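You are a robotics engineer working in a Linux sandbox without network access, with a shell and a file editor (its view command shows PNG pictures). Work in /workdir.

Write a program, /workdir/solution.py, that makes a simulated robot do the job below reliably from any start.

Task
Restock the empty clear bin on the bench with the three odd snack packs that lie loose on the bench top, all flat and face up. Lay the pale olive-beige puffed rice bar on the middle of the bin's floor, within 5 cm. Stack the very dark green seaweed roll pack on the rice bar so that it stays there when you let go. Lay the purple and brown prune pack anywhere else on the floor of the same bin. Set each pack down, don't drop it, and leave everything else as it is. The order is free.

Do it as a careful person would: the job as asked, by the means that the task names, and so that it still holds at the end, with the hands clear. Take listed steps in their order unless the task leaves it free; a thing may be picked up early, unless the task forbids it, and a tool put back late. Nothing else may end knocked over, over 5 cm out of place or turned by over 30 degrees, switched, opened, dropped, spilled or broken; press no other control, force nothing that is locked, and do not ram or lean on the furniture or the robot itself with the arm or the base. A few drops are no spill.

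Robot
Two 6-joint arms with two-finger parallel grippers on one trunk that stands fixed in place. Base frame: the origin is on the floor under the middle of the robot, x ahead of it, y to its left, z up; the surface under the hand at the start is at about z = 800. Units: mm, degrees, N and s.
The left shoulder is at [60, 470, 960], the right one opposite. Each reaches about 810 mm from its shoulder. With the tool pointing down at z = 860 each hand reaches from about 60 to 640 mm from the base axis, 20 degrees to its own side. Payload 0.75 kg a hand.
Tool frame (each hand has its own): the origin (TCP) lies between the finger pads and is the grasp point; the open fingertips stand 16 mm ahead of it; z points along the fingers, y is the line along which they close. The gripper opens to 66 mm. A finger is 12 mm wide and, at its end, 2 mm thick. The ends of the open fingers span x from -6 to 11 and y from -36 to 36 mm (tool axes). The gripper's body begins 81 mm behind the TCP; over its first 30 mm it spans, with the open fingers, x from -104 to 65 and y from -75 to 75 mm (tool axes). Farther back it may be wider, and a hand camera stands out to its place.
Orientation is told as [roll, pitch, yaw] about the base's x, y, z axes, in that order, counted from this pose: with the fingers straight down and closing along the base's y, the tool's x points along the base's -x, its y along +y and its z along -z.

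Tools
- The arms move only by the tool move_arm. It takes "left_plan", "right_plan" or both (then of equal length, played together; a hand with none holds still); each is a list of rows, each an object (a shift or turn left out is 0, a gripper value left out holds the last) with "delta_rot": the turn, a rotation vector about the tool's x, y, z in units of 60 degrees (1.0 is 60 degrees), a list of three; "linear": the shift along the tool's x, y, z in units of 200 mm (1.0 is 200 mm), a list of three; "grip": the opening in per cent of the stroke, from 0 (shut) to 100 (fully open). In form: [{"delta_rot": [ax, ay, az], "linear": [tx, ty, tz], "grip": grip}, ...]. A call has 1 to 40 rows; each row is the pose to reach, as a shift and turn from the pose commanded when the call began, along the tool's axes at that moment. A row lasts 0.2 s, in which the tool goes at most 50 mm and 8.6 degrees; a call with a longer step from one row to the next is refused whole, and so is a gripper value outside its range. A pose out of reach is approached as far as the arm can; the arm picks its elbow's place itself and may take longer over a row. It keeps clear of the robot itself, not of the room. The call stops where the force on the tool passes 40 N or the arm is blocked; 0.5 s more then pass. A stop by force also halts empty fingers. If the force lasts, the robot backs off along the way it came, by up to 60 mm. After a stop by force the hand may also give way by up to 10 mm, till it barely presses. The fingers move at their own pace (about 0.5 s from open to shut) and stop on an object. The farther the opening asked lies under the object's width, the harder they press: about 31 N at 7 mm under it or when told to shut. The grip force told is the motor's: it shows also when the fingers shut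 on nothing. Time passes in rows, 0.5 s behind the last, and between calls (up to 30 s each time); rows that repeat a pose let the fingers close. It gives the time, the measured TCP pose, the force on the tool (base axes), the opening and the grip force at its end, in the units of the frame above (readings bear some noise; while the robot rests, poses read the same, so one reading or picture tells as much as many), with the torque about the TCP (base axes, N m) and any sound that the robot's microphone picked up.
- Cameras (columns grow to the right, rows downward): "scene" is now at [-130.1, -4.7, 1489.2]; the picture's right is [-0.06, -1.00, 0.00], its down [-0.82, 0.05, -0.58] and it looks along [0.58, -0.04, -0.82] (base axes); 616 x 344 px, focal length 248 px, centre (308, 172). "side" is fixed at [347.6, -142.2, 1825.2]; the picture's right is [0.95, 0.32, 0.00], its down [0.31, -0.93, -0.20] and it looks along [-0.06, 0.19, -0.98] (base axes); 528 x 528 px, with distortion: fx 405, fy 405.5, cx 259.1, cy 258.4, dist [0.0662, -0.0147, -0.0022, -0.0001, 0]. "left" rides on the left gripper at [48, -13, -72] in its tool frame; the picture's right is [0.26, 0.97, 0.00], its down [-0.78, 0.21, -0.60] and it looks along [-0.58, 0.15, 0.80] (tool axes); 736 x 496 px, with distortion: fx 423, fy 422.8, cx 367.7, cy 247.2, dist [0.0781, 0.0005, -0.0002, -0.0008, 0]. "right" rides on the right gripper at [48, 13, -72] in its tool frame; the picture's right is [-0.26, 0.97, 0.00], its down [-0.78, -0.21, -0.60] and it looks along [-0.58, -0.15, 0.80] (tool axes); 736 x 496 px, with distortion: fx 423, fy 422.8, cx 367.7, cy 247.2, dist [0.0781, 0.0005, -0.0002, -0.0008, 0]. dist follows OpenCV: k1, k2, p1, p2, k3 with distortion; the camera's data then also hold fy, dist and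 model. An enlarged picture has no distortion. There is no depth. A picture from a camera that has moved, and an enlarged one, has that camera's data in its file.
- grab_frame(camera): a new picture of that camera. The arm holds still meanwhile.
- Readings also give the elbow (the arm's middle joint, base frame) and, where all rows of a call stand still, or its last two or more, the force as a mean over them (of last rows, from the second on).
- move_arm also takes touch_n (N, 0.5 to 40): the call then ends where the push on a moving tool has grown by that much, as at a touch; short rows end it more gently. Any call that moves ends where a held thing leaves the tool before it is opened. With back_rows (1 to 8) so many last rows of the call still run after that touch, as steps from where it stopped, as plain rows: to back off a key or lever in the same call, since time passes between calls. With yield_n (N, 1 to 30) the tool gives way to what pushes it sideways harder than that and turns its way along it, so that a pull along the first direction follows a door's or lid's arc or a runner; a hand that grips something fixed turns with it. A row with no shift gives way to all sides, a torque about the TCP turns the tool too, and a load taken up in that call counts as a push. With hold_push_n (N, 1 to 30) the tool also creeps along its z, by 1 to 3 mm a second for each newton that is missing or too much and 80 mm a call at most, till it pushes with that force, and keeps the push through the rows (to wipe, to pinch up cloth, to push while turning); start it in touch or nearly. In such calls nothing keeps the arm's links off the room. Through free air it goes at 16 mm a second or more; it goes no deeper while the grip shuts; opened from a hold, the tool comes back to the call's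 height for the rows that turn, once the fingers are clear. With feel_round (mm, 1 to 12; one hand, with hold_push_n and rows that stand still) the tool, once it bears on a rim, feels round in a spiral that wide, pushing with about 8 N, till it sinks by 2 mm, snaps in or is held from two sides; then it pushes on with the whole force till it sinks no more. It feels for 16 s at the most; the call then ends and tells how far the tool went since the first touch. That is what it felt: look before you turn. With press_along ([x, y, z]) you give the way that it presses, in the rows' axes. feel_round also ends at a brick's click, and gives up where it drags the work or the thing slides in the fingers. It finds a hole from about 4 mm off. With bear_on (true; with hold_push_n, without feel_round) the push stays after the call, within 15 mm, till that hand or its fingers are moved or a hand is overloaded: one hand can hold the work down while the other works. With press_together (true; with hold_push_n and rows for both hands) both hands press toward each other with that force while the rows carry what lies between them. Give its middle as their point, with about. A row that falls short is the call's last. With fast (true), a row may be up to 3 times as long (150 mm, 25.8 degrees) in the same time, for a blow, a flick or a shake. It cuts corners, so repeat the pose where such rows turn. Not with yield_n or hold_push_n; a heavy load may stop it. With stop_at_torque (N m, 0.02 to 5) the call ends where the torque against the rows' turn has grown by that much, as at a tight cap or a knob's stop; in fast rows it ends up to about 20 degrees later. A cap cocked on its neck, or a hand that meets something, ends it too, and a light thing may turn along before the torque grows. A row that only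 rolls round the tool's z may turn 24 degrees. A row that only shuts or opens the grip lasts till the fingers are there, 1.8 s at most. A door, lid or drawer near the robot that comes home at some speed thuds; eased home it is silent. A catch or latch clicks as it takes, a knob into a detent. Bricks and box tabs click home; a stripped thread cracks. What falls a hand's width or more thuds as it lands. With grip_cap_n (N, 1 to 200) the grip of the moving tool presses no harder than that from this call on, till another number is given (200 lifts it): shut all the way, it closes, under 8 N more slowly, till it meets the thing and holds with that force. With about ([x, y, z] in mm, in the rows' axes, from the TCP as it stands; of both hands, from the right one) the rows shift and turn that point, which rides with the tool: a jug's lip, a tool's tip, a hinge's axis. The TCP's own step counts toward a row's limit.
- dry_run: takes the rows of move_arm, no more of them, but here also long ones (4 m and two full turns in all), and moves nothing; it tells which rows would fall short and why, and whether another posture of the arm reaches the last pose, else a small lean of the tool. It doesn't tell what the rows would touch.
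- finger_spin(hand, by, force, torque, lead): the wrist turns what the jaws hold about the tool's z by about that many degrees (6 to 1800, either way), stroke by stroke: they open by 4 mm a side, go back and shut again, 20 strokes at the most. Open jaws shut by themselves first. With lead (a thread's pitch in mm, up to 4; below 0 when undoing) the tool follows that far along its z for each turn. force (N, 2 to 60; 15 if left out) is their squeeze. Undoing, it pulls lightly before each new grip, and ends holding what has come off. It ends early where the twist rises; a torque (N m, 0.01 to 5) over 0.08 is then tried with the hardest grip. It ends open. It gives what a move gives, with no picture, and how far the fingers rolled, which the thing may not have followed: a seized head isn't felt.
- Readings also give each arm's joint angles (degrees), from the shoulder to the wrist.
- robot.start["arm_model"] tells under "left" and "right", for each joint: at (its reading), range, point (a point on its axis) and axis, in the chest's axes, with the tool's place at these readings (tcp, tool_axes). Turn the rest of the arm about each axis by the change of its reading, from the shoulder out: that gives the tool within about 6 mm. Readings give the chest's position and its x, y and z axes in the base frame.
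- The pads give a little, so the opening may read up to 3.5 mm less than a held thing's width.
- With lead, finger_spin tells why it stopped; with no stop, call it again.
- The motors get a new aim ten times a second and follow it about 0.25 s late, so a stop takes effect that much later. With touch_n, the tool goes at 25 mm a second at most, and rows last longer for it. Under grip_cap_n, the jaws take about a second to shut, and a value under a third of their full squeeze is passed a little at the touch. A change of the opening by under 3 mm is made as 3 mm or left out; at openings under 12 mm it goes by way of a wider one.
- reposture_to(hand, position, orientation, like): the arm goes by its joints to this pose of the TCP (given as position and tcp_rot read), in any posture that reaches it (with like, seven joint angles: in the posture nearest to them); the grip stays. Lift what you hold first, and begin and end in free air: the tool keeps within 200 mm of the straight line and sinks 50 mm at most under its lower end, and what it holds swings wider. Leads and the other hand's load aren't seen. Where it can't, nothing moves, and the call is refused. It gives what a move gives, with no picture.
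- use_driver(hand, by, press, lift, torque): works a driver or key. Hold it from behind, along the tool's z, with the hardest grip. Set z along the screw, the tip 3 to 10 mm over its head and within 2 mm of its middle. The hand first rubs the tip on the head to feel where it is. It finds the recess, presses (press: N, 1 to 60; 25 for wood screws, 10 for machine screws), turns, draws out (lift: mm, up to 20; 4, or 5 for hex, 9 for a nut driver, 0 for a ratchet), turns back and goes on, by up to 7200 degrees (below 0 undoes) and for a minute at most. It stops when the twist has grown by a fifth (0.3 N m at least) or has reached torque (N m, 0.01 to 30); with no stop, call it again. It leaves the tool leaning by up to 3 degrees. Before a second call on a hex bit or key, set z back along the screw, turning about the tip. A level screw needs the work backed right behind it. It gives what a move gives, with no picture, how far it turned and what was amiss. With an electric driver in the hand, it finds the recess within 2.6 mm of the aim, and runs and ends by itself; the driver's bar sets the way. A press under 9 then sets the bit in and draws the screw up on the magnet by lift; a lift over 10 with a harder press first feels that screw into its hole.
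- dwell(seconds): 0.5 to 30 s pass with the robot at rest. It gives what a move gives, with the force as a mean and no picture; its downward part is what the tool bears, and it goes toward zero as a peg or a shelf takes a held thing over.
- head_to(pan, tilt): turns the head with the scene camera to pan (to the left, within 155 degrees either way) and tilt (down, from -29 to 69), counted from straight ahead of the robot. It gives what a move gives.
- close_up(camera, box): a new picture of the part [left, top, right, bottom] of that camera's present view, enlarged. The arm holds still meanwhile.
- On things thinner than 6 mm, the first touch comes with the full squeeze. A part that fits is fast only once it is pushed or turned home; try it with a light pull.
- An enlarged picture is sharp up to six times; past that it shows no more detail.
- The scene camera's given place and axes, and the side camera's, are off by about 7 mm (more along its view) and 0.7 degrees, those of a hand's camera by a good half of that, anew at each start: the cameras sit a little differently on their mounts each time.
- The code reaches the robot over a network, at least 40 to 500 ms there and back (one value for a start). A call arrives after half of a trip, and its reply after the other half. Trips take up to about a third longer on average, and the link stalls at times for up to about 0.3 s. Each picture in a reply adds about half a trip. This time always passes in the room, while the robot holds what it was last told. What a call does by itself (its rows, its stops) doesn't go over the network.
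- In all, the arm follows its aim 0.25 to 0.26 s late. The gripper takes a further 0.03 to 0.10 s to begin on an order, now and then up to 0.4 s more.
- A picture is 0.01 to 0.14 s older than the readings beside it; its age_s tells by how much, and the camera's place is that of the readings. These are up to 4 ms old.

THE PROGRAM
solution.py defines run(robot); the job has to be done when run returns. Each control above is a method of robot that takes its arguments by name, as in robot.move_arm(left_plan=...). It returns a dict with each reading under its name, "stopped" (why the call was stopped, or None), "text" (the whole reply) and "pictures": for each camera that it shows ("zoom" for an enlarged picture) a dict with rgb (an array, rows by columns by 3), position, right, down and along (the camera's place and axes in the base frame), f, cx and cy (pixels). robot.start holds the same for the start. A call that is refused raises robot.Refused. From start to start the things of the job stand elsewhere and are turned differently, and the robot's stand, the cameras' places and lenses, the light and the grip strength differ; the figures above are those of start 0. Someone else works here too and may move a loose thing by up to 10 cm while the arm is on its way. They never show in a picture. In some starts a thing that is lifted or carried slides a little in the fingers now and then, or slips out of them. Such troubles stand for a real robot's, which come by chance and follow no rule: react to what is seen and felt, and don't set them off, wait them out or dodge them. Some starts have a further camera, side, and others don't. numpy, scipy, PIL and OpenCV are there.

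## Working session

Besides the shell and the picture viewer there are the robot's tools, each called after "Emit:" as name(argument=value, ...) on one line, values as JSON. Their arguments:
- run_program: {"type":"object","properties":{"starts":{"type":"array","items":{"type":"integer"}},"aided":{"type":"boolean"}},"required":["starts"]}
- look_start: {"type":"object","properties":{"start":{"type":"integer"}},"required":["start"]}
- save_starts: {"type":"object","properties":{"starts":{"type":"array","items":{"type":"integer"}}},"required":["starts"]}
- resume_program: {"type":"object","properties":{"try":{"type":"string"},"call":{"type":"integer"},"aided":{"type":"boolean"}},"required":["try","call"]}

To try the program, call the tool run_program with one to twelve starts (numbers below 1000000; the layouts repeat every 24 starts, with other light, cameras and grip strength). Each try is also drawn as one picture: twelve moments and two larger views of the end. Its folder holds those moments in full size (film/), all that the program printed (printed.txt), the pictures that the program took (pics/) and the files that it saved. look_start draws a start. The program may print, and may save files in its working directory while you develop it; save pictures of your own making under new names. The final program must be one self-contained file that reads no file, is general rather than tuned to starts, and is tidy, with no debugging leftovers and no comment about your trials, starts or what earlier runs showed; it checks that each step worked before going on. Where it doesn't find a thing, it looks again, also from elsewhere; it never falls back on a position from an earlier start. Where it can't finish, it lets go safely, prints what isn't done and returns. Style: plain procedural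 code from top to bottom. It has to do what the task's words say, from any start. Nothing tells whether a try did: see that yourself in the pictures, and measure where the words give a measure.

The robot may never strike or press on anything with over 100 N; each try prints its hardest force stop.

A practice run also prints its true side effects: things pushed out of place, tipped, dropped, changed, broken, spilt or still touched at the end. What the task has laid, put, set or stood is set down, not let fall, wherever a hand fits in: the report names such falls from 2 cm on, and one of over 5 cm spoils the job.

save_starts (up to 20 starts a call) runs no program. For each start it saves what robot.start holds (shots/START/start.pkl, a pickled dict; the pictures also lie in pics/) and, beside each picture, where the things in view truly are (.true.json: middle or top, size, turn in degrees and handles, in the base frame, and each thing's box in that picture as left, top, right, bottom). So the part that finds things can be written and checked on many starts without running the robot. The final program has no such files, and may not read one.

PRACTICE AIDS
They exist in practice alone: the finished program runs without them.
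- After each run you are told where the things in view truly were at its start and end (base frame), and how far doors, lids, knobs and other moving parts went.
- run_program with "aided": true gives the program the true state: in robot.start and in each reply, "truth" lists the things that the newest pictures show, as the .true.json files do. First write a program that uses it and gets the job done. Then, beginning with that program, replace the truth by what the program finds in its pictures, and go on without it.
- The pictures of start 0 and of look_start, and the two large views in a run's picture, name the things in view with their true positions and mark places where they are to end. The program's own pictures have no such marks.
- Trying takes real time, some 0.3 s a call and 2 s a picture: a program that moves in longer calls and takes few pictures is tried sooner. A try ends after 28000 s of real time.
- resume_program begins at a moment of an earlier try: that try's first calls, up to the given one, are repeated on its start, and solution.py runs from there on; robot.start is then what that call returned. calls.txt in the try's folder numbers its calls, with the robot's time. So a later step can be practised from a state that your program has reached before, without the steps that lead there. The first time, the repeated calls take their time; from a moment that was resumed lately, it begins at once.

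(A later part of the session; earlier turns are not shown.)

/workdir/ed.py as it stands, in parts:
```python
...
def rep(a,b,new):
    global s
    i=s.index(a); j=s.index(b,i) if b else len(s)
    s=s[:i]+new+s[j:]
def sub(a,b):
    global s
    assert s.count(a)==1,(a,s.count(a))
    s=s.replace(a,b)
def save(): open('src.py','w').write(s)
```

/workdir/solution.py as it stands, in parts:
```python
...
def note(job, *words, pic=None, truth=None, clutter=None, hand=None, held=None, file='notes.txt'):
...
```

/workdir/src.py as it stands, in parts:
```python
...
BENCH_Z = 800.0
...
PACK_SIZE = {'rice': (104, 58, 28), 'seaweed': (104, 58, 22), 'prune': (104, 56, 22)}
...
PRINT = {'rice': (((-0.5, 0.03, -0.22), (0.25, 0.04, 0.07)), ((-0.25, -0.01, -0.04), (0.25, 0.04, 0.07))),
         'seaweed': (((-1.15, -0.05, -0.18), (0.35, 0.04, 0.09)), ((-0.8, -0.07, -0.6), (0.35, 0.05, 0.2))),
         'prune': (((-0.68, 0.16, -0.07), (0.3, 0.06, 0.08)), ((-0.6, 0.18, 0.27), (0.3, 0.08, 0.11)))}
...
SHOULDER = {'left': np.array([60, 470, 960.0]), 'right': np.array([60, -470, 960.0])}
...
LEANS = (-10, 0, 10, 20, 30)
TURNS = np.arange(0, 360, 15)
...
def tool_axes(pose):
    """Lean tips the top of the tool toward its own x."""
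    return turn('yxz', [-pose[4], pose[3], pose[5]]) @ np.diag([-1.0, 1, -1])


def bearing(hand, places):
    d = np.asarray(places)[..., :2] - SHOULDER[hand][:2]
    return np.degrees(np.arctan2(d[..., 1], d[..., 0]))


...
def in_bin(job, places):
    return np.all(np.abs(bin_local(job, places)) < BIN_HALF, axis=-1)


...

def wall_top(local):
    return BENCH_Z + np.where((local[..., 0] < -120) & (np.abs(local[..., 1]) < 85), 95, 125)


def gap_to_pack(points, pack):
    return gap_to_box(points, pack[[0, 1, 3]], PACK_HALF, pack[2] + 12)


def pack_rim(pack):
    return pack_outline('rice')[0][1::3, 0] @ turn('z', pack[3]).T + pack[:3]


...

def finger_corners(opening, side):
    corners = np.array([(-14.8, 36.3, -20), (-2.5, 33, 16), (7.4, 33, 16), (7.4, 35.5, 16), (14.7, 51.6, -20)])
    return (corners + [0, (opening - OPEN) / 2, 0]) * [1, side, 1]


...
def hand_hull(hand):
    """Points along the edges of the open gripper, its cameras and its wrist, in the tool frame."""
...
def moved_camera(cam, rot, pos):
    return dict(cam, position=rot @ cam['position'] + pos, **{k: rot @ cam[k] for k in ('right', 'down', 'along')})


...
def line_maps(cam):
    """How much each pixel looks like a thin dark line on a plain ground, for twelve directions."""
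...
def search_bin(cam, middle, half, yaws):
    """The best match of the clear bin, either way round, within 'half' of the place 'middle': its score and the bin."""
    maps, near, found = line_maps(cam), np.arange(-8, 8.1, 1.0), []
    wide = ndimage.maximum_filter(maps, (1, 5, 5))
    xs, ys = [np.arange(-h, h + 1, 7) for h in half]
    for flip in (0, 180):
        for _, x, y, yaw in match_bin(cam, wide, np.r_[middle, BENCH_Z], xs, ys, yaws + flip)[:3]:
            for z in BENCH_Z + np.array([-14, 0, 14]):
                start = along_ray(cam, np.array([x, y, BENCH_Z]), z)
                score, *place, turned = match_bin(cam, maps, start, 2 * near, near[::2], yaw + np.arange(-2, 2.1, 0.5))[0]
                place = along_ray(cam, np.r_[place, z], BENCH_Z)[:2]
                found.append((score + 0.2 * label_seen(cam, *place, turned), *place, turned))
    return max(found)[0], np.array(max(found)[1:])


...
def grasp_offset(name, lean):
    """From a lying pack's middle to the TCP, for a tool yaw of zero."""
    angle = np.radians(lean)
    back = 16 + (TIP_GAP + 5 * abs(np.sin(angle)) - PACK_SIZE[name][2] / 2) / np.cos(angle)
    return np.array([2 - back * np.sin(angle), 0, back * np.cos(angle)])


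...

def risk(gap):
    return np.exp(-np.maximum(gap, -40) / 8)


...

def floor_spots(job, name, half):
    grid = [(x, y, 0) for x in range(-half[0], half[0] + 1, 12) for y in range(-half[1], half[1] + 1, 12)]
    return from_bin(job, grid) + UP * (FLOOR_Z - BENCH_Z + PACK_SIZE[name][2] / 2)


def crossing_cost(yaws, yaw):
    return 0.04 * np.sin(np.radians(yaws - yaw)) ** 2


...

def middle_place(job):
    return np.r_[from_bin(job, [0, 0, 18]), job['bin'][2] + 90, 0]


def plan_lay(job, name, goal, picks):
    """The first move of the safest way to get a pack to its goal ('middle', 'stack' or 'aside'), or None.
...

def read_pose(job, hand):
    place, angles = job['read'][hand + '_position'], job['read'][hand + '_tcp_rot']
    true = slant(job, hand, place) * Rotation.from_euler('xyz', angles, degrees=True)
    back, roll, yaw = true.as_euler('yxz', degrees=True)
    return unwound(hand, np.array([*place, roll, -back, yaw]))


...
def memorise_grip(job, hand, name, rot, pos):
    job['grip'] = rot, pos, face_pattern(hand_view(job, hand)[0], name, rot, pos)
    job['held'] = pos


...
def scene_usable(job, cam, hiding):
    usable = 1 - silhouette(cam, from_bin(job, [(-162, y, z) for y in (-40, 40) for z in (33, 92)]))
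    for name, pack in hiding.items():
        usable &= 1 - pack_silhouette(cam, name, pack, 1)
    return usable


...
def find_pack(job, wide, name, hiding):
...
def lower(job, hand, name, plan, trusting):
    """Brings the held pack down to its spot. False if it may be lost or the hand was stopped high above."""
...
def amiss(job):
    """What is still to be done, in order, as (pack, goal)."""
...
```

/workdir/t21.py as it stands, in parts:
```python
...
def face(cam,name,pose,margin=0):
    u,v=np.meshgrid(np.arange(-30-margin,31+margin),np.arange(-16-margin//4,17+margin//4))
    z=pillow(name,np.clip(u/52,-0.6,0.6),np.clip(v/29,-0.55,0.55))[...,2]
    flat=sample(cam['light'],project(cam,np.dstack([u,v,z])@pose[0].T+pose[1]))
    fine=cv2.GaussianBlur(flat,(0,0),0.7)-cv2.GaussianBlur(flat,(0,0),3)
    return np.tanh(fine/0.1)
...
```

```bash
cd /workdir && sed -n 800,1183p src.py
```

```text
        given['rgb'] = np.maximum(given['rgb'], rgb)
        light = tones(given)[..., 0]
        (rot, pos), fit, _ = fit_outline(given, light < np.percentile(light, 20) + 0.7, np.ones_like(light),
                                         *finger_outline(), straight, straight, [5, 5, 5, 0.3, 0.3, 0.3], 50)
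        if fit >= job['eye'][hand].get('fit', 0) - 0.02:
            job['eye'][hand] = dict(moved_camera(given, rot.T, -pos @ rot), fit=fit)
    cam = dict(job['eye'][hand], rgb=rgb, light=tones({'rgb': rgb}, 1.5)[..., 0])
    usable = np.ones(rgb.shape[:2], np.uint8)
    for side in (1, -1):
        c = finger_corners(opening, side)
        usable &= 1 - silhouette(cam, [*c, c[1] + (c[0] - c[1]) * 1.7, c[3] + (c[4] - c[3]) * 2.1], 3)
    return cam, usable


def learn_slant(job, hand, face):
    """A pack on the bench lies level, so the direction in which its face seems to point tells the arm's error."""
    before = read_pose(job, hand)
    error = np.degrees(np.cross(face, UP)) @ turn('z', bearing(hand, before))
    job['slant'][hand] = np.clip(job['slant'][hand] + 0.5 * np.clip(error, -5, 5), -6, 6)
    job['aim'][hand] = job['aim'][hand] + wrap(read_pose(job, hand) - before)
    note(job, 'slant', hand, error.round(1), job['slant'][hand].round(1))


def look_close(job, hand, name, pack, radius, swing, least=0.22):
    """Where the hand's camera sees a pack that should be near the given place, by this arm's own readings, or None."""
    cam, usable = hand_view(job, hand)
    here, level = read_pose(job, hand), job['packs'].get(name, pack)[2]
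    cam = moved_camera(cam, tool_axes(here), here[:3])
    score, rough = search_pack(cam, usable, name, pack[:3], (radius, radius), pack[3] + np.arange(-swing, swing + 1, 5))
    tilt = 4 + pack[4] / 2
    (rot, pos), fit, shown = fit_pack(cam, usable, name, (turn('z', rough[3]), rough[:3]), [15, 15, 8, tilt, tilt, 10])
    note(job, 'close', name, f'{score:.2f} {fit:.2f} {shown:.2f}', (as_pack(rot, pos) - pack).round(1), pic=(cam, name, (rot, pos)))
    if score < least or fit < 0.45 or shown < 0.4:
        return None
    if fit > 0.85 and shown > 0.68 and level < BENCH_Z + 15 and not in_bin(job, pack):
        learn_slant(job, hand, rot[:, 2])
    return as_pack(rot, along_ray(cam, pos, np.clip(pos[2], level - 4, level + 4)))


def memorise_grip(job, hand, name, rot, pos):
    job['grip'] = rot, pos, face_pattern(hand_view(job, hand)[0], name, rot, pos)
    job['held'] = pos


def look_held(job, hand, name):
    """Follows the gripped pack's middle in the tool frame. False if it isn't recognised between the fingers.

    It presses too lightly to be felt, so it is known by the pattern that it showed when it was gripped."""
    cam, _ = hand_view(job, hand)
    rot, pos, pattern = job['grip']
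    found = []
    for down, pitch in itertools.product(range(-2, 19, 2), range(-20, 21, 5)):
        turned, moved = turn('y', pitch) @ rot, pos + [0, 0, down]
        match = cv2.matchTemplate(face_pattern(cam, name, turned, moved, 20), pattern, cv2.TM_CCOEFF_NORMED)
        _, same, _, (column, row) = cv2.minMaxLoc(match)
        found.append((same - 0.008 * abs(down - 2) - 0.003 * abs(pitch), *(moved + turned @ [column - 20, row - 5, 0])))
    same, *place = max(found)
    note(job, 'held', name, f'{same:.2f}', (place - pos).round(), job['read'][hand + '_finger_force'], pic=(cam, name, (rot, np.array(place))), truth=name, hand=hand, held=(rot, np.array(place)))
    if same > 0.42:
        job['held'] = np.array(place)
    return same > 0.42


def see_bin(job, near=None):
    """The bin as the scene camera shows it, near a known place or anywhere on the bench, or None."""
    if near is None:
        cam = zoom(job, (410, 20, 850), 520)
        score, found = search_bin(cam, (415, 20), (126, 238), np.arange(-90, 90, 3))
    else:
        cam = zoom(job, np.r_[near[:2], 850], 560)
        score, found = search_bin(cam, near[:2], (105, 105), near[2] + np.arange(-15, 16, 3))
    note(job, 'bin', round(score, 2), found.round(1), pic=(cam, 'bin', (turn('z', found[2]), np.r_[found[:2], BENCH_Z])), truth='bin')
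    return found if score > 0.75 else None


def find_bin(job):
    """Finds the bin, or follows it with all that lies in it. False if it isn't seen."""
    found = see_bin(job, job['bin']) if 'bin' in job else None
    if found is None:
        found = see_bin(job)
    if found is None:
        return False
    for pack in job['packs'].values():
        if in_bin(job, pack) and np.linalg.norm(found[:2] - job['bin'][:2]) > 8:
            pack[:2] = found[:2] + turn('z', found[2])[:2, :2] @ bin_local(job, pack)
            pack[3] += found[2] - job['bin'][2]
    job['bin'] = found
    return True


def scene_usable(job, cam, hiding):
    usable = 1 - silhouette(cam, from_bin(job, [(-162, y, z) for y in (-40, 40) for z in (33, 92)]))
    for name, pack in hiding.items():
        usable &= 1 - pack_silhouette(cam, name, pack, 1)
    return usable


def measure_pack(job, name, rough, hiding):
    """A pack as an enlarged picture of the scene camera shows it near a rough place, or None."""
    cam = zoom(job, rough[:3], 1300)
    usable = scene_usable(job, cam, hiding)
    level = (FLOOR_Z if in_bin(job, rough) else BENCH_Z) + PACK_SIZE[name][2] / 2
    score, rough = search_pack(cam, usable, name, along_ray(cam, rough[:3], level), (18, 18), range(0, 360, 6))
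    pose, fit, shown = fit_pack(cam, usable, name, (turn('z', rough[3]), rough[:3]), [15, 15, 12, 6, 6, 10])
    pack = as_pack(pose[0], along_ray(cam, pose[1], level))
    note(job, 'scene', name, f'{score:.2f} {fit:.2f} {shown:.2f} dz {pose[1][2] - level:.0f}', pack.round(1), pic=(cam, name, pose), truth=name)
    return pack if score > 0.3 and fit > 0.6 and shown > 0.45 else None


def find_pack(job, wide, name, hiding):
    usable = scene_usable(job, wide, hiding)
    for _ in range(3):
        score, rough = search_pack(wide, usable, name, np.array([420, 0, BENCH_Z + 13]), (222, 522), range(0, 360, 8))
        if score < 0.22:
            break
        pack = measure_pack(job, name, rough, hiding)
        if pack is not None:
            return pack
        usable &= 1 - pack_silhouette(wide, name, rough)
    return None


def look_around(job, name):
    """Seeks a pack with the hands' cameras from above the bench. The pack, or None."""
    for hand, side in (('left', 1), ('right', -1)):
        pack = None
        for x, y in ((290, 360), (330, 130), (190, 150)):
            if pack is None and travel(job, hand, unwound(hand, np.array([x, side * y, 1060, 0, -10, 0]))):
                guess = np.array([x + 80, side * y, BENCH_Z + 13, 0, 0])
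                pack = look_close(job, hand, name, guess, 170, 180, 0.35)
        park(job, hand)
        if pack is not None:
            return pack - job['drift'][hand]
    return None


def survey(job, doubt):
    """Looks over the bench with the hands out of the way; the more doubt, the more views. False if the bin isn't seen."""
    for hand in PARK:
        park(job, hand)
    aim_head(job, (0, 18, -18)[doubt % 3])
    if not find_bin(job):
        return False
    wide, found = zoom(job, (410, 0, BENCH_Z), 430), {}
    for name in ('seaweed', 'prune', 'rice'):
        pack = find_pack(job, wide, name, found)
        if pack is not None:
            found[name] = pack
    for name, known in job['packs'].items():
        if name not in (*found, 'seaweed') and any(gap_between(pack, known) < -10 for pack in found.values()):
            found[name] = known
    eyes = dict.fromkeys(found, wide)
    for name in PACK_SIZE:
        pack = look_around(job, name) if name not in found and doubt > 1 else None
        if pack is not None:
            found[name], eyes[name] = pack, {'position': pack[:3] + 200 * UP}
    for name, under in (('seaweed', 'rice'), ('prune', 'rice'), ('seaweed', 'prune')):
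        if name in found and under in found and gap_between(found[name], found[under]) < -10:
            top = along_ray(eyes[name], found[name][:3], found[under][2] + 19)
            borne = gap_to_box(top[None], found[under][[0, 1, 3]], PACK_HALF, np.inf) < -5
            found[name][:3] = top if borne else (top + found[name][:3]) / 2
    job['packs'] = found
    job['clutter'] = clutter_map(job, wide)
    note(job, 'packs', {k: v.round() for k, v in found.items()}, clutter=wide)
    return True


# Handling

def as_read(job, hand, pack):
    """A pack or spot of the scene camera, as this arm's readings would have it."""
    return pack + job['drift'][hand]


def close_in(job, hand, name, lean, turned, stops):
    """Comes down on a pack, steering by the hand's camera. The pack by the arm's readings, or None.

    Each stop lies so far back along the fingers and so far up; one that isn't back is reached from straight above."""
    seen = job['packs'][name]
    pack = as_read(job, hand, seen)
    for done, (back, up) in enumerate(stops):
        goal = backed(grasp_pose(hand, name, pack + [0, 0, up, 0, 0], lean, turned), back)
        if not (done and back) and not (travel(job, hand, goal) and move(job, hand, [goal], 25)):
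            return None
        if done and not settle(job, hand, goal, 3 if back > 45 else 1.5):
            return None
        pack = look_close(job, hand, name, pack, *((18, 10) if done else (36, 20)))
        if pack is None:
            return None
    drift = np.r_[pack[:3] - seen[:3], np.clip(wrap(pack[3] - seen[3]), -12, 12), 0]
    note(job, 'drift', hand, drift.round(1))
    if np.linalg.norm(drift[:2] - job['drift'][hand][:2]) > 40:
        return None
    job['drift'][hand] = drift
    return pack


def push(job, name, hand, lean, turned, first, last):
    """Slides a pack with both fingertips, which go from the first to the last shift off its middle."""
    job['misses'].append(('push', name, hand, turned))
    pack = close_in(job, hand, name, lean, turned, ((95, 0), (55, 0)))
    if pack is not None:
        start, stroke = grasp_pose(hand, name, pack + np.r_[first, 0, 0], lean, turned), np.r_[last - first, 0, 0, 0]
        set_opening(job, hand, 26 if first[2] else 40)
        if settle(job, hand, backed(start, 35), 2) and touch_down(job, hand, start, -tool_axes(start)[:, 2]):
            note(job, 'stroke', (read_pose(job, hand) - start).round(1), job['read'][hand + '_ft_force'])
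            move(job, hand, [job['aim'][hand] + stroke], 8)
            note(job, 'stroke', (read_pose(job, hand) - start - stroke).round(1), job['read'][hand + '_ft_force'])
            if not first[2]:
                move(job, hand, [job['aim'][hand] - 12 * stroke / np.linalg.norm(stroke)])
        rise(job, hand)
        set_opening(job, hand, OPEN)


def grip(job, name, hand, lean, turned):
    """Closes the fingers across a pack's width. False if they didn't get there."""
    pack = close_in(job, hand, name, lean, turned, ((95, 0), (50, 0), (23, 0)))
    if pack is None:
        return False
    goal = grasp_pose(hand, name, pack, lean, turned)
    if not (settle(job, hand, backed(goal, 23), 1.2) and touch_down(job, hand, goal, -tool_axes(goal)[:, 2])):
        return False
    here = read_pose(job, hand)
    note(job, 'at grasp', (here - goal).round(1), job['read'][hand + '_ft_force'])
    job['set down'].discard(name)
    set_opening(job, hand, HOLD[name])
    note(job, 'shut', job['read'][hand + '_grip_width'], job['read'][hand + '_finger_force'], (read_pose(job, hand) - here).round(1))
    memorise_grip(job, hand, name, tool_axes(here).T @ turn('z', pack[3]), (pack[:3] - here[:3]) @ tool_axes(here))
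    return True


def lay_pose(job, hand, name, plan):
    """The hand's pose that sets the held pack on its spot, with the fingertips still clear of what is under it."""
    *spot, yaw, _ = as_read(job, hand, np.r_[plan['spot'], plan['yaw'], 0])
    pose = np.r_[spot - tool_axes([0, 0, 0, 0, plan['lean'], yaw]) @ job['held'] - 2 * UP, 0, plan['lean'], yaw]
    return unwound(hand, raised(pose, max(pose[2], spot[2] + grasp_offset(name, plan['lean'])[2] + 4)))


def still_there(job, goal):
    """Whether the bin, and the rice bar to be stacked on, are seen where they were."""
    found = see_bin(job, job['bin'])
    if found is None or np.linalg.norm(found[:2] - job['bin'][:2]) > 14:
        return False
    if goal != 'stack':
        return True
    rice = measure_pack(job, 'rice', job['packs']['rice'], {})
    return rice is not None and np.linalg.norm(rice[:2] - job['packs']['rice'][:2]) < 14


def lower(job, hand, name, plan, trusting):
    """Brings the held pack down to its spot. False if it may be lost or the hand was stopped high above."""
    pose = lay_pose(job, hand, name, plan)
    if travel(job, hand, pose) and move(job, hand, [raised(pose, pose[2] + 40)], 20):
        if not (look_held(job, hand, name) or trusting):
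            return False
        pose = lay_pose(job, hand, name, plan)
        if settle(job, hand, raised(pose, pose[2] + 14), 1.5):
            touch_down(job, hand, pose + [0, 0, 1, 0, 0, 0], UP)
        note(job, 'down', (read_pose(job, hand) - pose).round(1), job['read'][hand + '_ft_force'], truth=name)
        if read_pose(job, hand)[2] < pose[2] + 14:
            return True
    job['misses'].append(('lay', name, hand, plan['lean']))
    return False


def carry(job, name, goal, plan):
    """Carries the gripped pack till it is down (True) or seen lying somewhere. If the way stays barred, it goes back."""
    origin, pick = job['packs'].pop(name), plan['pick']
    hand, back = pick[1], {'goal': 'bench', 'spot': origin[:3], 'lean': pick[2], 'yaw': origin[3] + pick[3]}
    for attempt in range(6):
        held = rise(job, hand) and (attempt or look_held(job, hand, name))
        held = held and travel(job, hand, lay_pose(job, hand, name, plan)) and look_held(job, hand, name)
        if (attempt > 1 or held) and (attempt or still_there(job, plan['goal'])):
            if lower(job, hand, name, plan, attempt > 1):
                return True
        survey(job, 0)
        if name in job['packs']:
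            break
        memorise_grip(job, hand, name, job['grip'][0], job['held'])
        plan = (attempt < 3 and plan_lay(job, name, goal, [pick])) or back
    return False


def transfer(job, name, goal, plan):
    """One try at bringing a pack toward its goal."""
    if plan.get('goal') != goal:
        job['misses'].append(('detour', name))
    if 'stroke' in plan:
        push(job, name, *plan['stroke'])
        return
    hand, rice = plan['pick'][1], job['packs'].get('rice')
    # An arm's error changes with its posture, so it first sees the rice bar from where it is going to stack on it.
    sighted = (plan['goal'] == 'stack' and gap_between(job['packs'][name], rice) > 0
               and close_in(job, hand, 'rice', plan['lean'], plan['yaw'] - rice[3], ((160, 0), (0, 42))) is not None)
    drift = job['drift'][hand]
    gripped = grip(job, name, *plan['pick'][1:])
    if sighted:
        job['drift'][hand] = drift
    if gripped and carry(job, name, goal, plan):
        job['set down'].add(name)
    else:
        job['misses'].append(('pick', name, *plan['pick'][1:]))
    set_opening(job, hand, OPEN)
    rise(job, hand)


def off_stack(packs):
    """How far the seaweed pack lies off the rice bar's middle, as a share of what the bar still bears."""
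    return np.linalg.norm(((packs['seaweed'] - packs['rice'])[:3] @ turn('z', packs['rice'][3]))[:2] / (35, 21))


def amiss(job):
    """What is still to be done, in order, as (pack, goal)."""
    packs, todo = job['packs'], []
    lies = {name: name in packs and name in job['set down'] and in_bin(job, packs[name]) and packs[name][4] < 20
            for name in PACK_SIZE}
    stacked = lies['seaweed'] and lies['rice'] and off_stack(packs) < 1
    if not (lies['rice'] and np.linalg.norm(bin_local(job, packs['rice'])) < (47 if stacked else 40)):
        todo.append(('rice', 'middle'))
    if not (lies['prune'] and packs['prune'][2] < FLOOR_Z + 15):
        todo.append(('prune', 'aside'))
    if not stacked:
        todo.append(('seaweed', 'stack'))
    return todo


def next_step(job, todo):
    """The step to take now, as (pack, goal, plan), or None.

    What lies on the rice bar or in its place goes aside before it. After it, a risky step waits for a safer one."""
    packs, risky = job['packs'], None
    steps = [step for step in todo if step[0] in packs]
    if ('rice', 'middle') in todo:
        places = [middle_place(job), *([packs['rice']] if 'rice' in packs else [])]
        blocking = [name for name in ('seaweed', 'prune')
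                    if name in packs and min(gap_between(packs[name], place) for place in places) < 0]
        steps = [(name, 'aside') for name in blocking] + [step for step in steps if step[1] != 'stack']
    for name, goal in steps:
        plan = plan_lay(job, name, goal, pick_options(job, name, packs[name]))
        if plan and (plan['risk'] < 0.5 or ('rice', 'middle') in todo or in_bin(job, packs[name])):
            return name, goal, plan
        if plan and (risky is None or plan['risk'] < risky[2]['risk']):
            risky = name, goal, plan
    return risky


def neater_stack(job):
    """The step that lays the seaweed pack afresh if it rests near the rice bar's edge and is easy to take, or None."""
    if off_stack(job['packs']) < 0.75 or job['misses'].count('askew') > 1:
        return None
    job['misses'].append('askew')
    plan = plan_lay(job, 'seaweed', 'stack', pick_options(job, 'seaweed', job['packs']['seaweed']))
    return ('seaweed', 'stack', plan) if plan and plan.get('goal') == 'stack' and plan['risk'] < 0.4 else None


def run(robot):
    job = {'robot': robot, 'read': robot.start, 'packs': {}, 'misses': [], 'set down': set(),
           'aim': {}, 'given': {}, 'eye': {}, 'hull': {}, 'drift': {}, 'slant': dict.fromkeys(SHOULDER, np.zeros(3))}
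    for hand in SHOULDER:
        pose = job['aim'][hand] = read_pose(job, hand)
        job['given'][hand] = moved_camera(robot.start['pictures'][hand], tool_axes(pose).T, -pose[:3] @ tool_axes(pose))
        job['eye'][hand], job['hull'][hand], job['drift'][hand] = dict(job['given'][hand]), hand_hull(hand), np.zeros(5)

    todo, doubt = amiss(job), 0
    for rounds_left in range(MAX_ROUNDS, -1, -1):
        seen = survey(job, doubt)
        todo = amiss(job) if seen else todo
        note(job, 'TODO', todo)
        if not rounds_left or doubt > 3:
            break
        if not seen or (len(job['packs']) < 3 and doubt < 2):
            step = None
        else:
            step = next_step(job, todo) if todo else neater_stack(job)
        if step:
            transfer(job, *step)
        elif seen and not todo:
            break
        doubt = 0 if step else doubt + 1

    for name, goal in todo:
        print(f'Not done: the {name} pack is not seen lying {GOAL_WORDS[goal]}.')
    if not todo:
        print('Done: the three packs lie in the bin as asked.')
```

View /workdir/my/a.png

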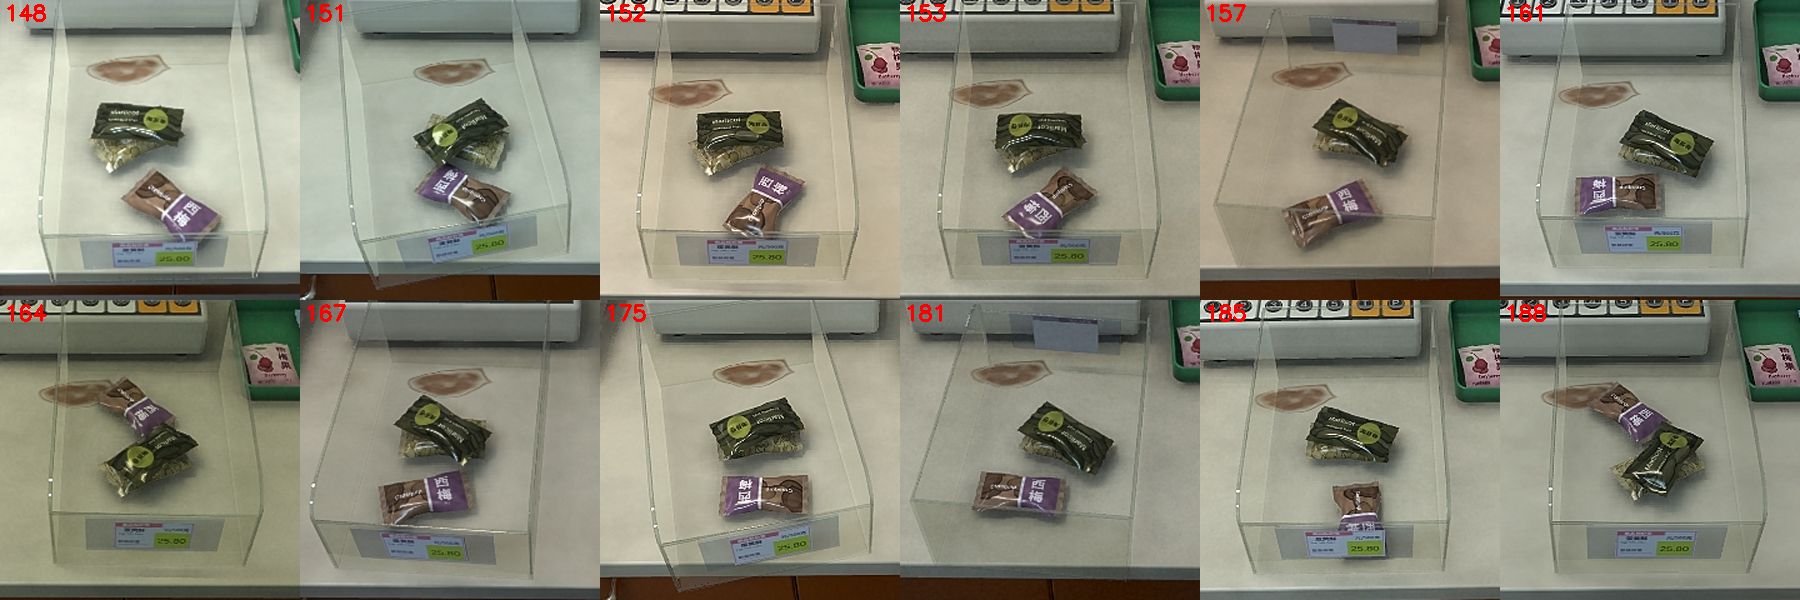

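```bash
cd /workdir && ls; ls -d tries/* 2>/dev/null | tail -15; cat summ.py | head -30
```

```text
act.py
build.py
data.py
dev.py
e.py
ed.py
endpics.py
ends.py
exp_force.py
feas.py
geo.py
gp.py
log_tail.py
mc.py
mont.py
mot.py
my
off.py
pics
plan.py
runs
shots
solution.py
src.py
src_v1.py
src_v2.py
src_v3.py
src_v4.py
src_v5.py
src_v6.py
src_v7.py
st2.py
start0
summ.py
t1.py
t10.py
t11.py
t2.py
t20.py
t21.py
t22.py
t23.py
t3.py
t30.py
t31.py
t32.py
t4.py
t40.py
t41.py
t5.py
t50.py
t51.py
t6.py
t7.py
t8.py
t9.py
tab.py
test1.py
test2.py
vis.py
import sys,re,glob
for d in sorted(glob.glob(f'runs/{sys.argv[1]}_start*'), key=lambda p:int(p.split('start')[1])):
    try: L=open(d+'/notes.txt').read().splitlines()
    except: print(d,'no notes'); continue
    plans=[l for l in L if ' plan ' in l]
    held=sorted(l.split()[3]+l.split()[2][0] for l in L if l.split()[1]=='held')
    close=[(float(l.split()[3]),float(l.split()[4])) for l in L if l.split()[1]=='close']
    bins=[float(l.split()[2]) for l in L if l.split()[1]=='bin']
    slide=max([sum(float(v)**2 for v in re.search(r'\[(.*?)\]',l).group(1).split())**.5 for l in L if l.split()[1]=='held' and float(l.split()[3])>0.42]+[0])
    print(d[5:].replace('_start','.'), 't',L[-1].split()[0],'R',sum(' TODO' in l for l in L),' '.join(l.split()[2][0]+l.split()[5] for l in plans),
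      'push',sum(l.split()[1]=='push' and 'None' not in l for l in L),'stop',sum(' STOP' in l for l in L),'bin',min(bins),'close',min(c[0] for c in close) if close else None,min(c[1] for c in close) if close else None,
      'held',*held[:2],'along',*[l.split()[2] for l in L if l.split()[1]=='along'],'slide',round(slide), open(d+'/printed.txt').read()[:8].replace('\n','|'))
```

```bash
cd /workdir && cut -c1-190 runs/028_start164/notes.txt | grep -v -E ' (scene|slant) ' | head -90; grep STOP runs/028_start152/notes.txt | cut -c1-400; cat dev.py | head -60; cat build.py; cat endpics.py
```

```text
6 bin 0.96 [446. -62. -2.] #1
6 packs {'seaweed': ([ 461., -317., 811., -46., 2.]), 'prune': ([ 324., -230., 811., -23., 0.]), 'rice': ([316., 228., 814., 82., 2.])} #5
6 TODO [('rice', 'middle'), ('prune', 'aside'), ('seaweed', 'stack')]
6 plan rice middle risk 0.02 0.55 0.01 ('left', 20, 180) [-24. -12.] 20 298
28 close rice 0.49 1.00 0.60 [ 2.5 10.3 -0.7 -4.1 -0.9] #6
32 close rice 0.24 0.11 0.65 [17.1 15.6 -1.3 7.8 -0.2] #7
40 bin 0.94 [453. -62. -1.5] #8
40 packs {'seaweed': ([ 460., -317., 811., -46., 2.]), 'prune': ([ 324., -230., 811., -23., 0.]), 'rice': ([357., 152., 814., 82., 2.])} #12
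40 TODO [('rice', 'middle'), ('prune', 'aside'), ('seaweed', 'stack')]
40 plan rice middle risk 0.11 0.7 0.05 ('left', 20, 180) [-24. 0.] 20 298
56 close rice 0.51 1.00 0.62 [ 2.9 8.4 -1.1 -4.7 -1.4] #13
60 close rice 0.48 0.98 0.78 [-3.6 -4.1 -1.4 0.6 2. ] #14
63 close rice 0.38 0.91 0.79 [-0.7 0.5 0.7 0.4 -1.4] #15
63 drift left [-1.4 4.8 -1.8 -3.7 0. ]
76 at grasp [-1. 2.2 1.4 -0.6 -0.1 0.1] [-10.0, 9.7, 1.4]
80 shut 41.3 0.0 [-0.5 -2.1 0.4 0.1 0.1 -0.2]
86 held rice 0.78 [-2. 1. 5.] 0.6 #16
89 held rice 0.78 [0. 0. 2.] 0.5 #17
89 bin 0.91 [448. -64. -2.5] #18
96 held rice 0.78 [0. 0. 2.] 0.8 #19
100 down [-0.6 0.6 -0.8 -0.2 -0.1 -0. ] [5.8, -7.3, 5.9]
110 bin 0.95 [452.1 -59.1 -0.5] #20
110 packs {'seaweed': ([ 461., -317., 811., -46., 2.]), 'prune': ([ 324., -230., 811., -23., 0.]), 'rice': ([424., -58., 818., -62., 3.])} #24
110 TODO [('prune', 'aside'), ('seaweed', 'stack')]
110 plan prune push risk 0.43 0.43 ('right', 20, 120, ([ 3.89, 9.21, 10. ]), ([-23.33, -55.28, 14. ]))
123 close prune 0.49 0.94 1.00 [ 8.7 11.6 -0.6 2.3 4. ] #25
127 close prune 0.51 0.72 0.84 [-6.7 -5.7 1.4 -0.8 3.7] #26
127 drift right [2. 6. 0.8 1.4 0. ]
138 stroke [-1.9 -1. -0.8 0.4 -0.4 -0.1] [-3.4, -4.1, 6.8]
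141 stroke [ -3.8 1.4 -10.6 1.7 -0.7 0.4] [11.0, 7.8, -6.2]
151 bin 0.94 [445.1 -60.1 -1.5] #27
151 packs {'seaweed': ([ 461., -317., 811., -46., 2.]), 'prune': ([ 294., -286., 811., -24., 4.]), 'rice': ([424., -58., 818., -62., 3.])} #31
151 TODO [('prune', 'aside'), ('seaweed', 'stack')]
151 plan prune aside risk 0.13 0.13 0.01 ('right', 20, 180) [84. 24.] 20 44
167 close prune 0.46 1.00 0.68 [ 6.4 4.3 -4.4 1.3 5.6] #32
170 close prune 0.49 0.96 0.84 [-4.6 0.1 -0.4 -1. 3.5] #33
173 close prune 0.47 0.92 0.78 [-0.7 -2.6 -1.2 -0.3 -2.2] #34
173 drift right [ 4.1 7.2 -4. 1.4 0. ]
187 at grasp [ 2.2 -1.5 3.1 0. -0.2 -0.6] [11.0, -1.5, 3.5]
191 shut 33.9 0.6 [-5.2 1.4 -0.6 0.4 0.5 0.3]
196 held prune 0.65 [-1. 0. 4.] 0.5 #35
202 held prune 0.58 [-2. 0. 5.] 0.8 #36
202 bin 0.94 [445.1 -64.1 -3. ] #37
208 held prune 0.57 [-2. 0. 5.] 0.9 #38
219 down [-2. 2.4 5.2 0.2 -0. -0.1] [3.0, 5.7, 6.9]
229 bin 0.96 [446.1 -68.1 -2.5] #39
229 packs {'seaweed': ([ 461., -317., 811., -46., 2.]), 'prune': ([ 534., -53., 815., -142., 4.]), 'rice': ([430., -64., 818., -63., 3.])} #43
229 TODO [('seaweed', 'stack')]
229 plan seaweed stack risk 0.04 0.04 0.01 ('right', 10, 0) [-17. 3.] 10 132
243 close rice 0.46 1.00 0.62 [ 0.4 -7.3 -2.5 0.3 -0.7] #44
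248 close rice 0.51 0.83 0.76 [-1.9 10.2 0.4 0.9 5.8] #45
248 drift right [ 3.2 9.4 -3.6 2.6 0. ]
259 close seaweed 0.59 1.00 0.71 [-2.7 -0.7 8.5 1.9 1.8] #46
263 close seaweed 0.56 1.00 0.71 [ 0.1 6.7 -1. 0.1 -0.9] #47
266 close seaweed 0.51 1.00 0.75 [ 1.3 1.7 -0.8 -0.1 -1.1] #48
266 drift right [ 2.1 16.8 2.1 4.5 0. ]
273 at grasp [ 1.2 -0.1 0.3 0.3 0. -0.2] [-1.0, -0.1, 1.7]
277 shut 36.5 0.2 [-1.1 -1.7 -0.1 -0.7 0.1 0.2]
283 held seaweed 0.78 [0. 0. 2.] 0.6 #49
290 held seaweed 0.60 [-1. 0. 4.] 0.9 #50
290 bin 0.94 [447.1 -68.1 -2. ] #51
296 held seaweed 0.63 [-1. 0. 4.] 0.5 #53
301 down [-0.6 -0.1 -0.4 0. 0.1 0. ] [-6.1, -7.1, 2.6]
312 bin 0.97 [447.1 -68.1 -2.5] #54
312 packs {'seaweed': ([431., -71., 837., 133., 1.]), 'prune': ([ 531., -55., 815., -139., 3.]), 'rice': ([430., -64., 818., -63., 3.])} #60
312 TODO []
153 STOP right stopped in row 6 (right hand): the held thing left the tool; the commanded pose is now the measured one [ 329. -322. 816. -1. -0. 7.] [3.6, 1.4, 2.5]


np.set_printoptions(suppress=True, linewidth=200, precision=2)
_n = [0]
def true_of(reply):
    th = {}
    for t in reply.get('truth', []):
        if t['name'] == 'egg yolk cake bin' and 'top' in t: th['bin'] = (t['top'][0], t['top'][1], t.get('yaw', 0) + 90)
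        for k in ('rice', 'seaweed', 'prune'):
            if k in t['name']: th[k] = tuple(int(v) for v in (*t['centre'], *([t['yaw']] if 'yaw' in t else [])))
    return th
def note(job, *words, pic=None, truth=None, clutter=None, hand=None, held=None, file='notes.txt'):
    tail = ''
    if truth and 'truth' in job['read']: tail = 'T' + str(true_of(job['read']).get(truth))
    if held is not None and 'truth' in job['read'] and truth in true_of(job['read']):
        here = read_pose(job, hand); tail += ' inhand ' + str((tool_axes(here).T @ (np.array(true_of(job['read'])[truth][:3]) - here[:3])).round()) + ' est ' + str(held[1].round())
    if pic:
        cam, name, pose = pic
        im = (255 * (cam['rgb'][..., ::-1] / 255.) ** 0.7).astype(np.uint8)
        pts = bin_wires()[0] if name == 'bin' else pack_outline(name, 5 if words[0] == 'held' else 0)[0][:, 0]
        for u in project(cam, pts @ pose[0].T + pose[1]): cv2.circle(im, np.int32(np.clip(u, -1e4, 1e4).round()), 1 if name == 'bin' else 2, (0, 0, 255), -1)
        _n[0] += 1; tail += f' #{_n[0]}'
        cv2.putText(im, f'{_n[0]} {words[0]}', (5, im.shape[0] - 8), 0, 0.9, (0, 255, 255), 2)
        cv2.imwrite(f'n{_n[0]:03d}.jpg', im)
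    if clutter:
        _n[0] += 1; tail += f' #{_n[0]}'
        im = clutter['rgb'][..., ::-1].copy(); H = (job['clutter'] < 0).sum(2)
        for i, j in zip(*np.nonzero(H)):
            if i % 2 == 0 and j % 2 == 0: cv2.circle(im, np.int32(project(clutter, CLUTTER_CORNER + CLUTTER_CELL * [i, j, 0]).round()), 1, (255 - 36 * int(H[i, j]), 0, 36 * int(H[i, j])), -1)
        cv2.imwrite(f'n{_n[0]:03d}.jpg', im)
    line = ' '.join(map(str, (round(job['read']['t']), *words, tail))).replace('array', '').replace('np.float64', '').replace('np.int64', '')
    open(file, 'a').write(' '.join(line.split()) + '\n')
import sys,re
out=''
for f in sys.argv[1:]:
    s=open(f).read(); s=re.sub(r'^from (vis|plan|act) import \*\n','',s,flags=re.M); out+=s+'\n'
open('solution.py','w').write(out)
import glob, re, sys, cv2, json, numpy as np
ims=[]
for run in sorted(glob.glob(f'runs/{sys.argv[1]}_*'), key=lambda r:int(r.split('start')[1])):
    for z in sorted(glob.glob(run+'/pics/*zoom.json'))[::-1]:
        if abs(json.load(open(z))['f']-560)<8: break
    im=cv2.imread(z[:-4]+'png'); h,w=im.shape[:2]
    im=cv2.resize(im[h//2-110:h//2+130, w//2-120:w//2+120],(300,300),interpolation=cv2.INTER_CUBIC); cv2.putText(im,run.split('start')[1],(4,20),0,0.7,(0,0,255),2); ims.append(im)
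while len(ims)%6: ims.append(0*ims[0])
cv2.imwrite('my/a.png',np.vstack([np.hstack(ims[i:i+6]) for i in range(0,len(ims),6)]))
```

```bash
cd /workdir && cat ed.py; grep -v -E '^\s*note\(job' src.py > my/stripped.py; awk 'length>120 {print FILENAME": "FNR": "length": "$0}' my/stripped.py; python -m pyflakes my/stripped.py 2>&1 | head; python -m pycodestyle --version; python -m flake8 --version; python -m pylint --version
```

```text
s=open('src.py').read()
def rep(a,b,new):
    global s
    i=s.index(a); j=s.index(b,i) if b else len(s)
    s=s[:i]+new+s[j:]
def sub(a,b):
    global s
    assert s.count(a)==1,(a,s.count(a))
    s=s.replace(a,b)
def save(): open('src.py','w').write(s)
my/stripped.py: 177: 122:     """Points on the bin's rims and upright edges, their directions and their wires' numbers. Its x points to the back."""
my/stripped.py: 277: 122:     """Fits a pack's outline, fresh or with the waist that fingers leave. The pose, how well it fits, how much is seen."""
my/stripped.py: 313: 123:     likes = [np.float32(seen * np.exp(-0.25 * (((colours - mean) / spread) ** 2).sum(-1))) for mean, spread in PRINT[name]]
my/stripped.py: 352: 123:     """For each yaw, the shift from 'middle' at which the bin's wires lie best on lines: (score, x, y, yaw), best first."""
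my/stripped.py: 386: 122:                 score, *place, turned = match_bin(cam, maps, start, 2 * near, near[::2], yaw + np.arange(-2, 2.1, 0.5))[0]
my/stripped.py: 507: 124:     """For each tool yaw (TURNS from the bin's) and spot: the least risk of taking the pack and laying it there, and how."""
my/stripped.py: 537: 121:     """The picks that become possible once the pack has been laid elsewhere on the bench, each with the plan for that."""
my/stripped.py: 538: 123:     spots = np.array([(x, y, BENCH_Z + PACK_SIZE[name][2] / 2) for x in range(250, 480, 25) for y in range(-300, 301, 25)])
my/stripped.py: 558: 123:     """The ways in which a pack can be slid, as (heading, whether by its top, the fingertips' first and last shift, place).
my/stripped.py: 615: 123:         shapes = {lean: [*pack_rim(np.zeros(4)), *(low @ tool_axes([0, 0, 0, 0, lean, 0]).T + grasp_offset('prune', lean))]
my/stripped.py: 618: 124:         total += [[(least[j, k] + risk(gap_to_pack(points, np.r_[spot, yaw]) + 6)).min() for spot in spots] for yaw in yaws]
my/stripped.py: 658: 122:     """The turn from the direction in which the arm reads its tool to the one that it truly has, as far as it is known."""
my/stripped.py: 928: 122:     """Looks over the bench with the hands out of the way; the more doubt, the more views. False if the bin isn't seen."""
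my/stripped.py: 1050: 121:     """Carries the gripped pack till it is down (True) or seen lying somewhere. If the way stays barred, it goes back."""
python3.13: No module named pyflakes
python3.13: No module named pycodestyle
python3.13: No module named flake8
python3.13: No module named pylint
```

```bash
cd /workdir && cat > my/e9.py <<'EOF'
exec(open('ed.py').read())
sub('''    """Points on the bin's rims and upright edges, their directions and their wires' numbers. Its x points to the back."""''',
    '''    """Points on the bin's rims and upright edges, their directions and their wires' numbers. Its x points back."""''')
sub('''    """Fits a pack's outline, fresh or with the waist that fingers leave. The pose, how well it fits, how much is seen."""''',
    '''    """Fits a pack's outline, fresh or with the waist that fingers leave. The pose, its fit and the share seen."""''')
sub('''    likes = [np.float32(seen * np.exp(-0.25 * (((colours - mean) / spread) ** 2).sum(-1))) for mean, spread in PRINT[name]]
''','''    likes = [np.float32(seen * np.exp(-0.25 * (((colours - mean) / spread) ** 2).sum(-1)))
             for mean, spread in PRINT[name]]
''')
sub('''    """For each yaw, the shift from 'middle' at which the bin's wires lie best on lines: (score, x, y, yaw), best first."""''',
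    '''    """For each yaw, the place near 'middle' where the bin's wires best lie on lines: (score, x, y, yaw), sorted."""''')
sub('''    maps, near, found = line_maps(cam), np.arange(-8, 8.1, 1.0), []
''','''    maps, near, swing, found = line_maps(cam), np.arange(-8, 8.1, 1.0), np.arange(-2, 2.1, 0.5), []
''')
sub('''near[::2], yaw + np.arange(-2, 2.1, 0.5))[0]''','''near[::2], yaw + swing)[0]''')
sub('''    """For each tool yaw (TURNS from the bin's) and spot: the least risk of taking the pack and laying it there, and how."""''',
    '''    """For each yaw (TURNS from the bin's) and spot: the least risk of taking the pack and laying it there, and how."""''')
sub('''    """The picks that become possible once the pack has been laid elsewhere on the bench, each with the plan for that."""
    spots = np.array([(x, y, BENCH_Z + PACK_SIZE[name][2] / 2) for x in range(250, 480, 25) for y in range(-300, 301, 25)])
''','''    """The picks that become possible once the pack lies elsewhere on the bench, each with the plan for that."""
    level = BENCH_Z + PACK_SIZE[name][2] / 2
    spots = np.array([(x, y, level) for x in range(250, 480, 25) for y in range(-300, 301, 25)])
''')
sub('''    """The ways in which a pack can be slid, as (heading, whether by its top, the fingertips' first and last shift, place).
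''','''    """The ways to slide a pack, as (heading, whether by its top, the fingertips' first and last shift, new place).
''')
sub('''        shapes = {lean: [*pack_rim(np.zeros(4)), *(low @ tool_axes([0, 0, 0, 0, lean, 0]).T + grasp_offset('prune', lean))]
                  for lean in LEANS}
''','''        hands = {lean: low @ tool_axes([0, 0, 0, 0, lean, 0]).T + grasp_offset('prune', lean) for lean in LEANS}
        shapes = {lean: np.vstack([pack_rim(np.zeros(4)), hands[lean]]) for lean in LEANS}
''')
sub('''        total += [[(least[j, k] + risk(gap_to_pack(points, np.r_[spot, yaw]) + 6)).min() for spot in spots] for yaw in yaws]
''','''        total += [[(least[j, k] + risk(gap_to_pack(points, np.r_[spot, yaw]) + 6)).min() for spot in spots]
                  for yaw in yaws]
''')
sub('''    """The turn from the direction in which the arm reads its tool to the one that it truly has, as far as it is known."""''',
    '''    """The turn from the direction in which the arm reads its tool to the one that it truly has, as far as known."""''')
sub('''    """Looks over the bench with the hands out of the way; the more doubt, the more views. False if the bin isn't seen."""''',
    '''    """Looks over the bench with the hands parked; the more doubt, the more views. False if the bin isn't seen."""''')
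sub('''    """Carries the gripped pack till it is down (True) or seen lying somewhere. If the way stays barred, it goes back."""''',
    '''    """Carries the gripped pack till it is down (True) or is seen lying somewhere (False).

    On any doubt it looks over the bench and plans anew. If the way stays barred, the pack goes back to its place."""''')
sub('''    for attempt in range(6):
        held = rise''','''    for attempt in range(5):
        held = rise''')
sub('''        if name in job['packs']:
            break
        memorise_grip(job, hand, name, job['grip'][0], job['held'])
        plan = (attempt < 3 and plan_lay(job, name, goal, [pick])) or back
    return False
''','''        if name in job['packs']:
            return False
        memorise_grip(job, hand, name, job['grip'][0], job['held'])
        plan = (attempt < 3 and plan_lay(job, name, goal, [pick])) or back
    return lower(job, hand, name, back, True)
''')
rep('''def run(robot):
''','''    todo, doubt = amiss(job), 0''','''def new_job(robot):
    """All that the program knows. Looking adds the bin and the maps of the bench; gripping adds the held pack."""
    job = {'robot': robot,
           'read': robot.start,  # the newest readings
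           'packs': {},  # the packs that are seen lying, by name
           'set down': set(),  # the packs that a hand has laid where they are
           'misses': [],  # the ways that have been tried
           'slant': dict.fromkeys(SHOULDER, np.zeros(3)),  # each arm's error in direction
           'drift': dict.fromkeys(SHOULDER, np.zeros(5)),  # from the scene camera's places to each arm's readings
           'hull': {hand: hand_hull(hand) for hand in SHOULDER},
           'aim': {},  # the pose that each arm was last told
           'given': {},  # each hand's camera in its tool frame, as told
           'eye': {}}  # the same, as found from the fingers
    for hand in SHOULDER:
        pose = job['aim'][hand] = read_pose(job, hand)
        axes = tool_axes(pose)
        job['given'][hand] = moved_camera(robot.start['pictures'][hand], axes.T, -pose[:3] @ axes)
        job['eye'][hand] = dict(job['given'][hand])
    return job


def run(robot):
    job = new_job(robot)
''')
sub('''def gap_to_pack(points, pack):
''','''def gap_to_pack(points, pack):
    """Least room between sets of points and a lying pack."""
''')
sub('''def wall_top(local):
''','''def wall_top(local):
    """The height of the bin's wall next to points in its own frame: it is lower at the front."""
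''')
sub('''def finger_corners(opening, side):
''','''def finger_corners(opening, side):
    """The corners of one finger's end in the tool frame."""
''')
sub('''def risk(gap):
''','''def risk(gap):
    """How likely a touch is with this much room; plans are compared by the sum of their risks."""
''')
sub('''def floor_spots(job, name, half):
''','''def floor_spots(job, name, half):
    """A grid of places for a pack's middle on the bin's floor."""
''')
sub('''def crossing_cost(yaws, yaw):
''','''def crossing_cost(yaws, yaw):
    """A pack lies best along the one under it."""
''')
sub('''def middle_place(job):
''','''def middle_place(job):
    """The place that is kept free for the rice bar."""
''')
sub('''def read_pose(job, hand):
''','''def read_pose(job, hand):
    """The hand's pose by the newest readings, with the arm's known error in direction taken out."""
''')
sub('''def memorise_grip(job, hand, name, rot, pos):
''','''def memorise_grip(job, hand, name, rot, pos):
    """Keeps the gripped pack's pose in the tool frame and the look of its face."""
''')
sub('''def scene_usable(job, cam, hiding):
''','''def scene_usable(job, cam, hiding):
    """The pixels that neither the bin's label card nor the packs 'hiding' cover."""
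''')
sub('''def find_pack(job, wide, name, hiding):
''','''def find_pack(job, wide, name, hiding):
    """Seeks a pack all over a wide picture and checks the likely places in enlarged ones. The pack, or None."""
''')
sub('''def bearing(hand, places):
''','''def bearing(hand, places):
    """The direction from the arm's shoulder to places, as seen from above."""
''')
save()
EOF
python my/e9.py && cat > final.py <<'EOF'
import re, ast, sys
src = ''.join(l for l in open('src.py') if not re.match(r'\s*note\(job', l))
assert 'note(' not in src and 'truth' not in src and 'open(' not in src
tree = ast.parse(src)
for n, l in enumerate(src.splitlines(), 1):
    if len(l) > 120: print('long', n, len(l))
loads = [n.id for n in ast.walk(tree) if isinstance(n, ast.Name) and isinstance(n.ctx, ast.Load)]
for node in tree.body:
    if isinstance(node, ast.FunctionDef):
        if node.name not in loads and node.name != 'run': print('unused function', node.name)
        own = {n.id for n in ast.walk(node) if isinstance(n, ast.Name) and isinstance(n.ctx, ast.Load)}
        for a in node.args.args:
            if a.arg not in own: print('unused arg', node.name, a.arg)
        for n in ast.walk(node):
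            if isinstance(n, ast.Name) and isinstance(n.ctx, ast.Store) and n.id not in own and n.id != '_': print('unused var', node.name, n.id)
    elif isinstance(node, ast.Assign):
        for n in ast.walk(node):
            if isinstance(n, ast.Name) and isinstance(n.ctx, ast.Store) and n.id not in loads: print('unused const', n.id)
open('solution.py', 'w').write(src)
print(len(src.splitlines()), 'lines')
EOF
python final.py && python -c "import solution" && grep -n "drift'\]" solution.py && ls my/*.py && cat my/resume.py
```

```text
1198 lines
469:    ok = within_reach(hand, places + job['drift'][hand][:3], commanded(job, hand, job['bin'], axes))
938:            return pack - job['drift'][hand]
976:    return pack + job['drift'][hand]
995:    if np.linalg.norm(drift[:2] - job['drift'][hand][:2]) > 40:
997:    job['drift'][hand] = drift
1095:    drift = job['drift'][hand]
1098:        job['drift'][hand] = drift
my/e1.py
my/e9.py
my/probe.py
my/resume.py
my/stripped.py
_run = run
def run(robot):
    robot.move_arm(right_plan=[{'grip': 100}], left_plan=[{'grip': 100}]); r = robot.dwell(seconds=0.5)
    r['pictures'] = {h: robot.grab_frame(camera=h)['pictures'][h] for h in SHOULDER}
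    robot.start = r
    _run(robot)
```

```bash
cd /workdir && cat > my/blind.py <<'EOF'
_find_pack = find_pack
def find_pack(job, wide, name, hiding):
    pack = _find_pack(job, wide, name, hiding)
    blind = ('prune', 'rice', 'seaweed')[int(abs(job['robot'].start['left_position'][0]) * 10) % 3]
    if name == blind and pack is not None and not in_bin(job, pack):
        note(job, 'BLIND', name, pack.round())
        return None
    return pack
EOF
python build.py src.py dev.py my/blind.py && python -c "import solution"
```

```text
(no output)
```

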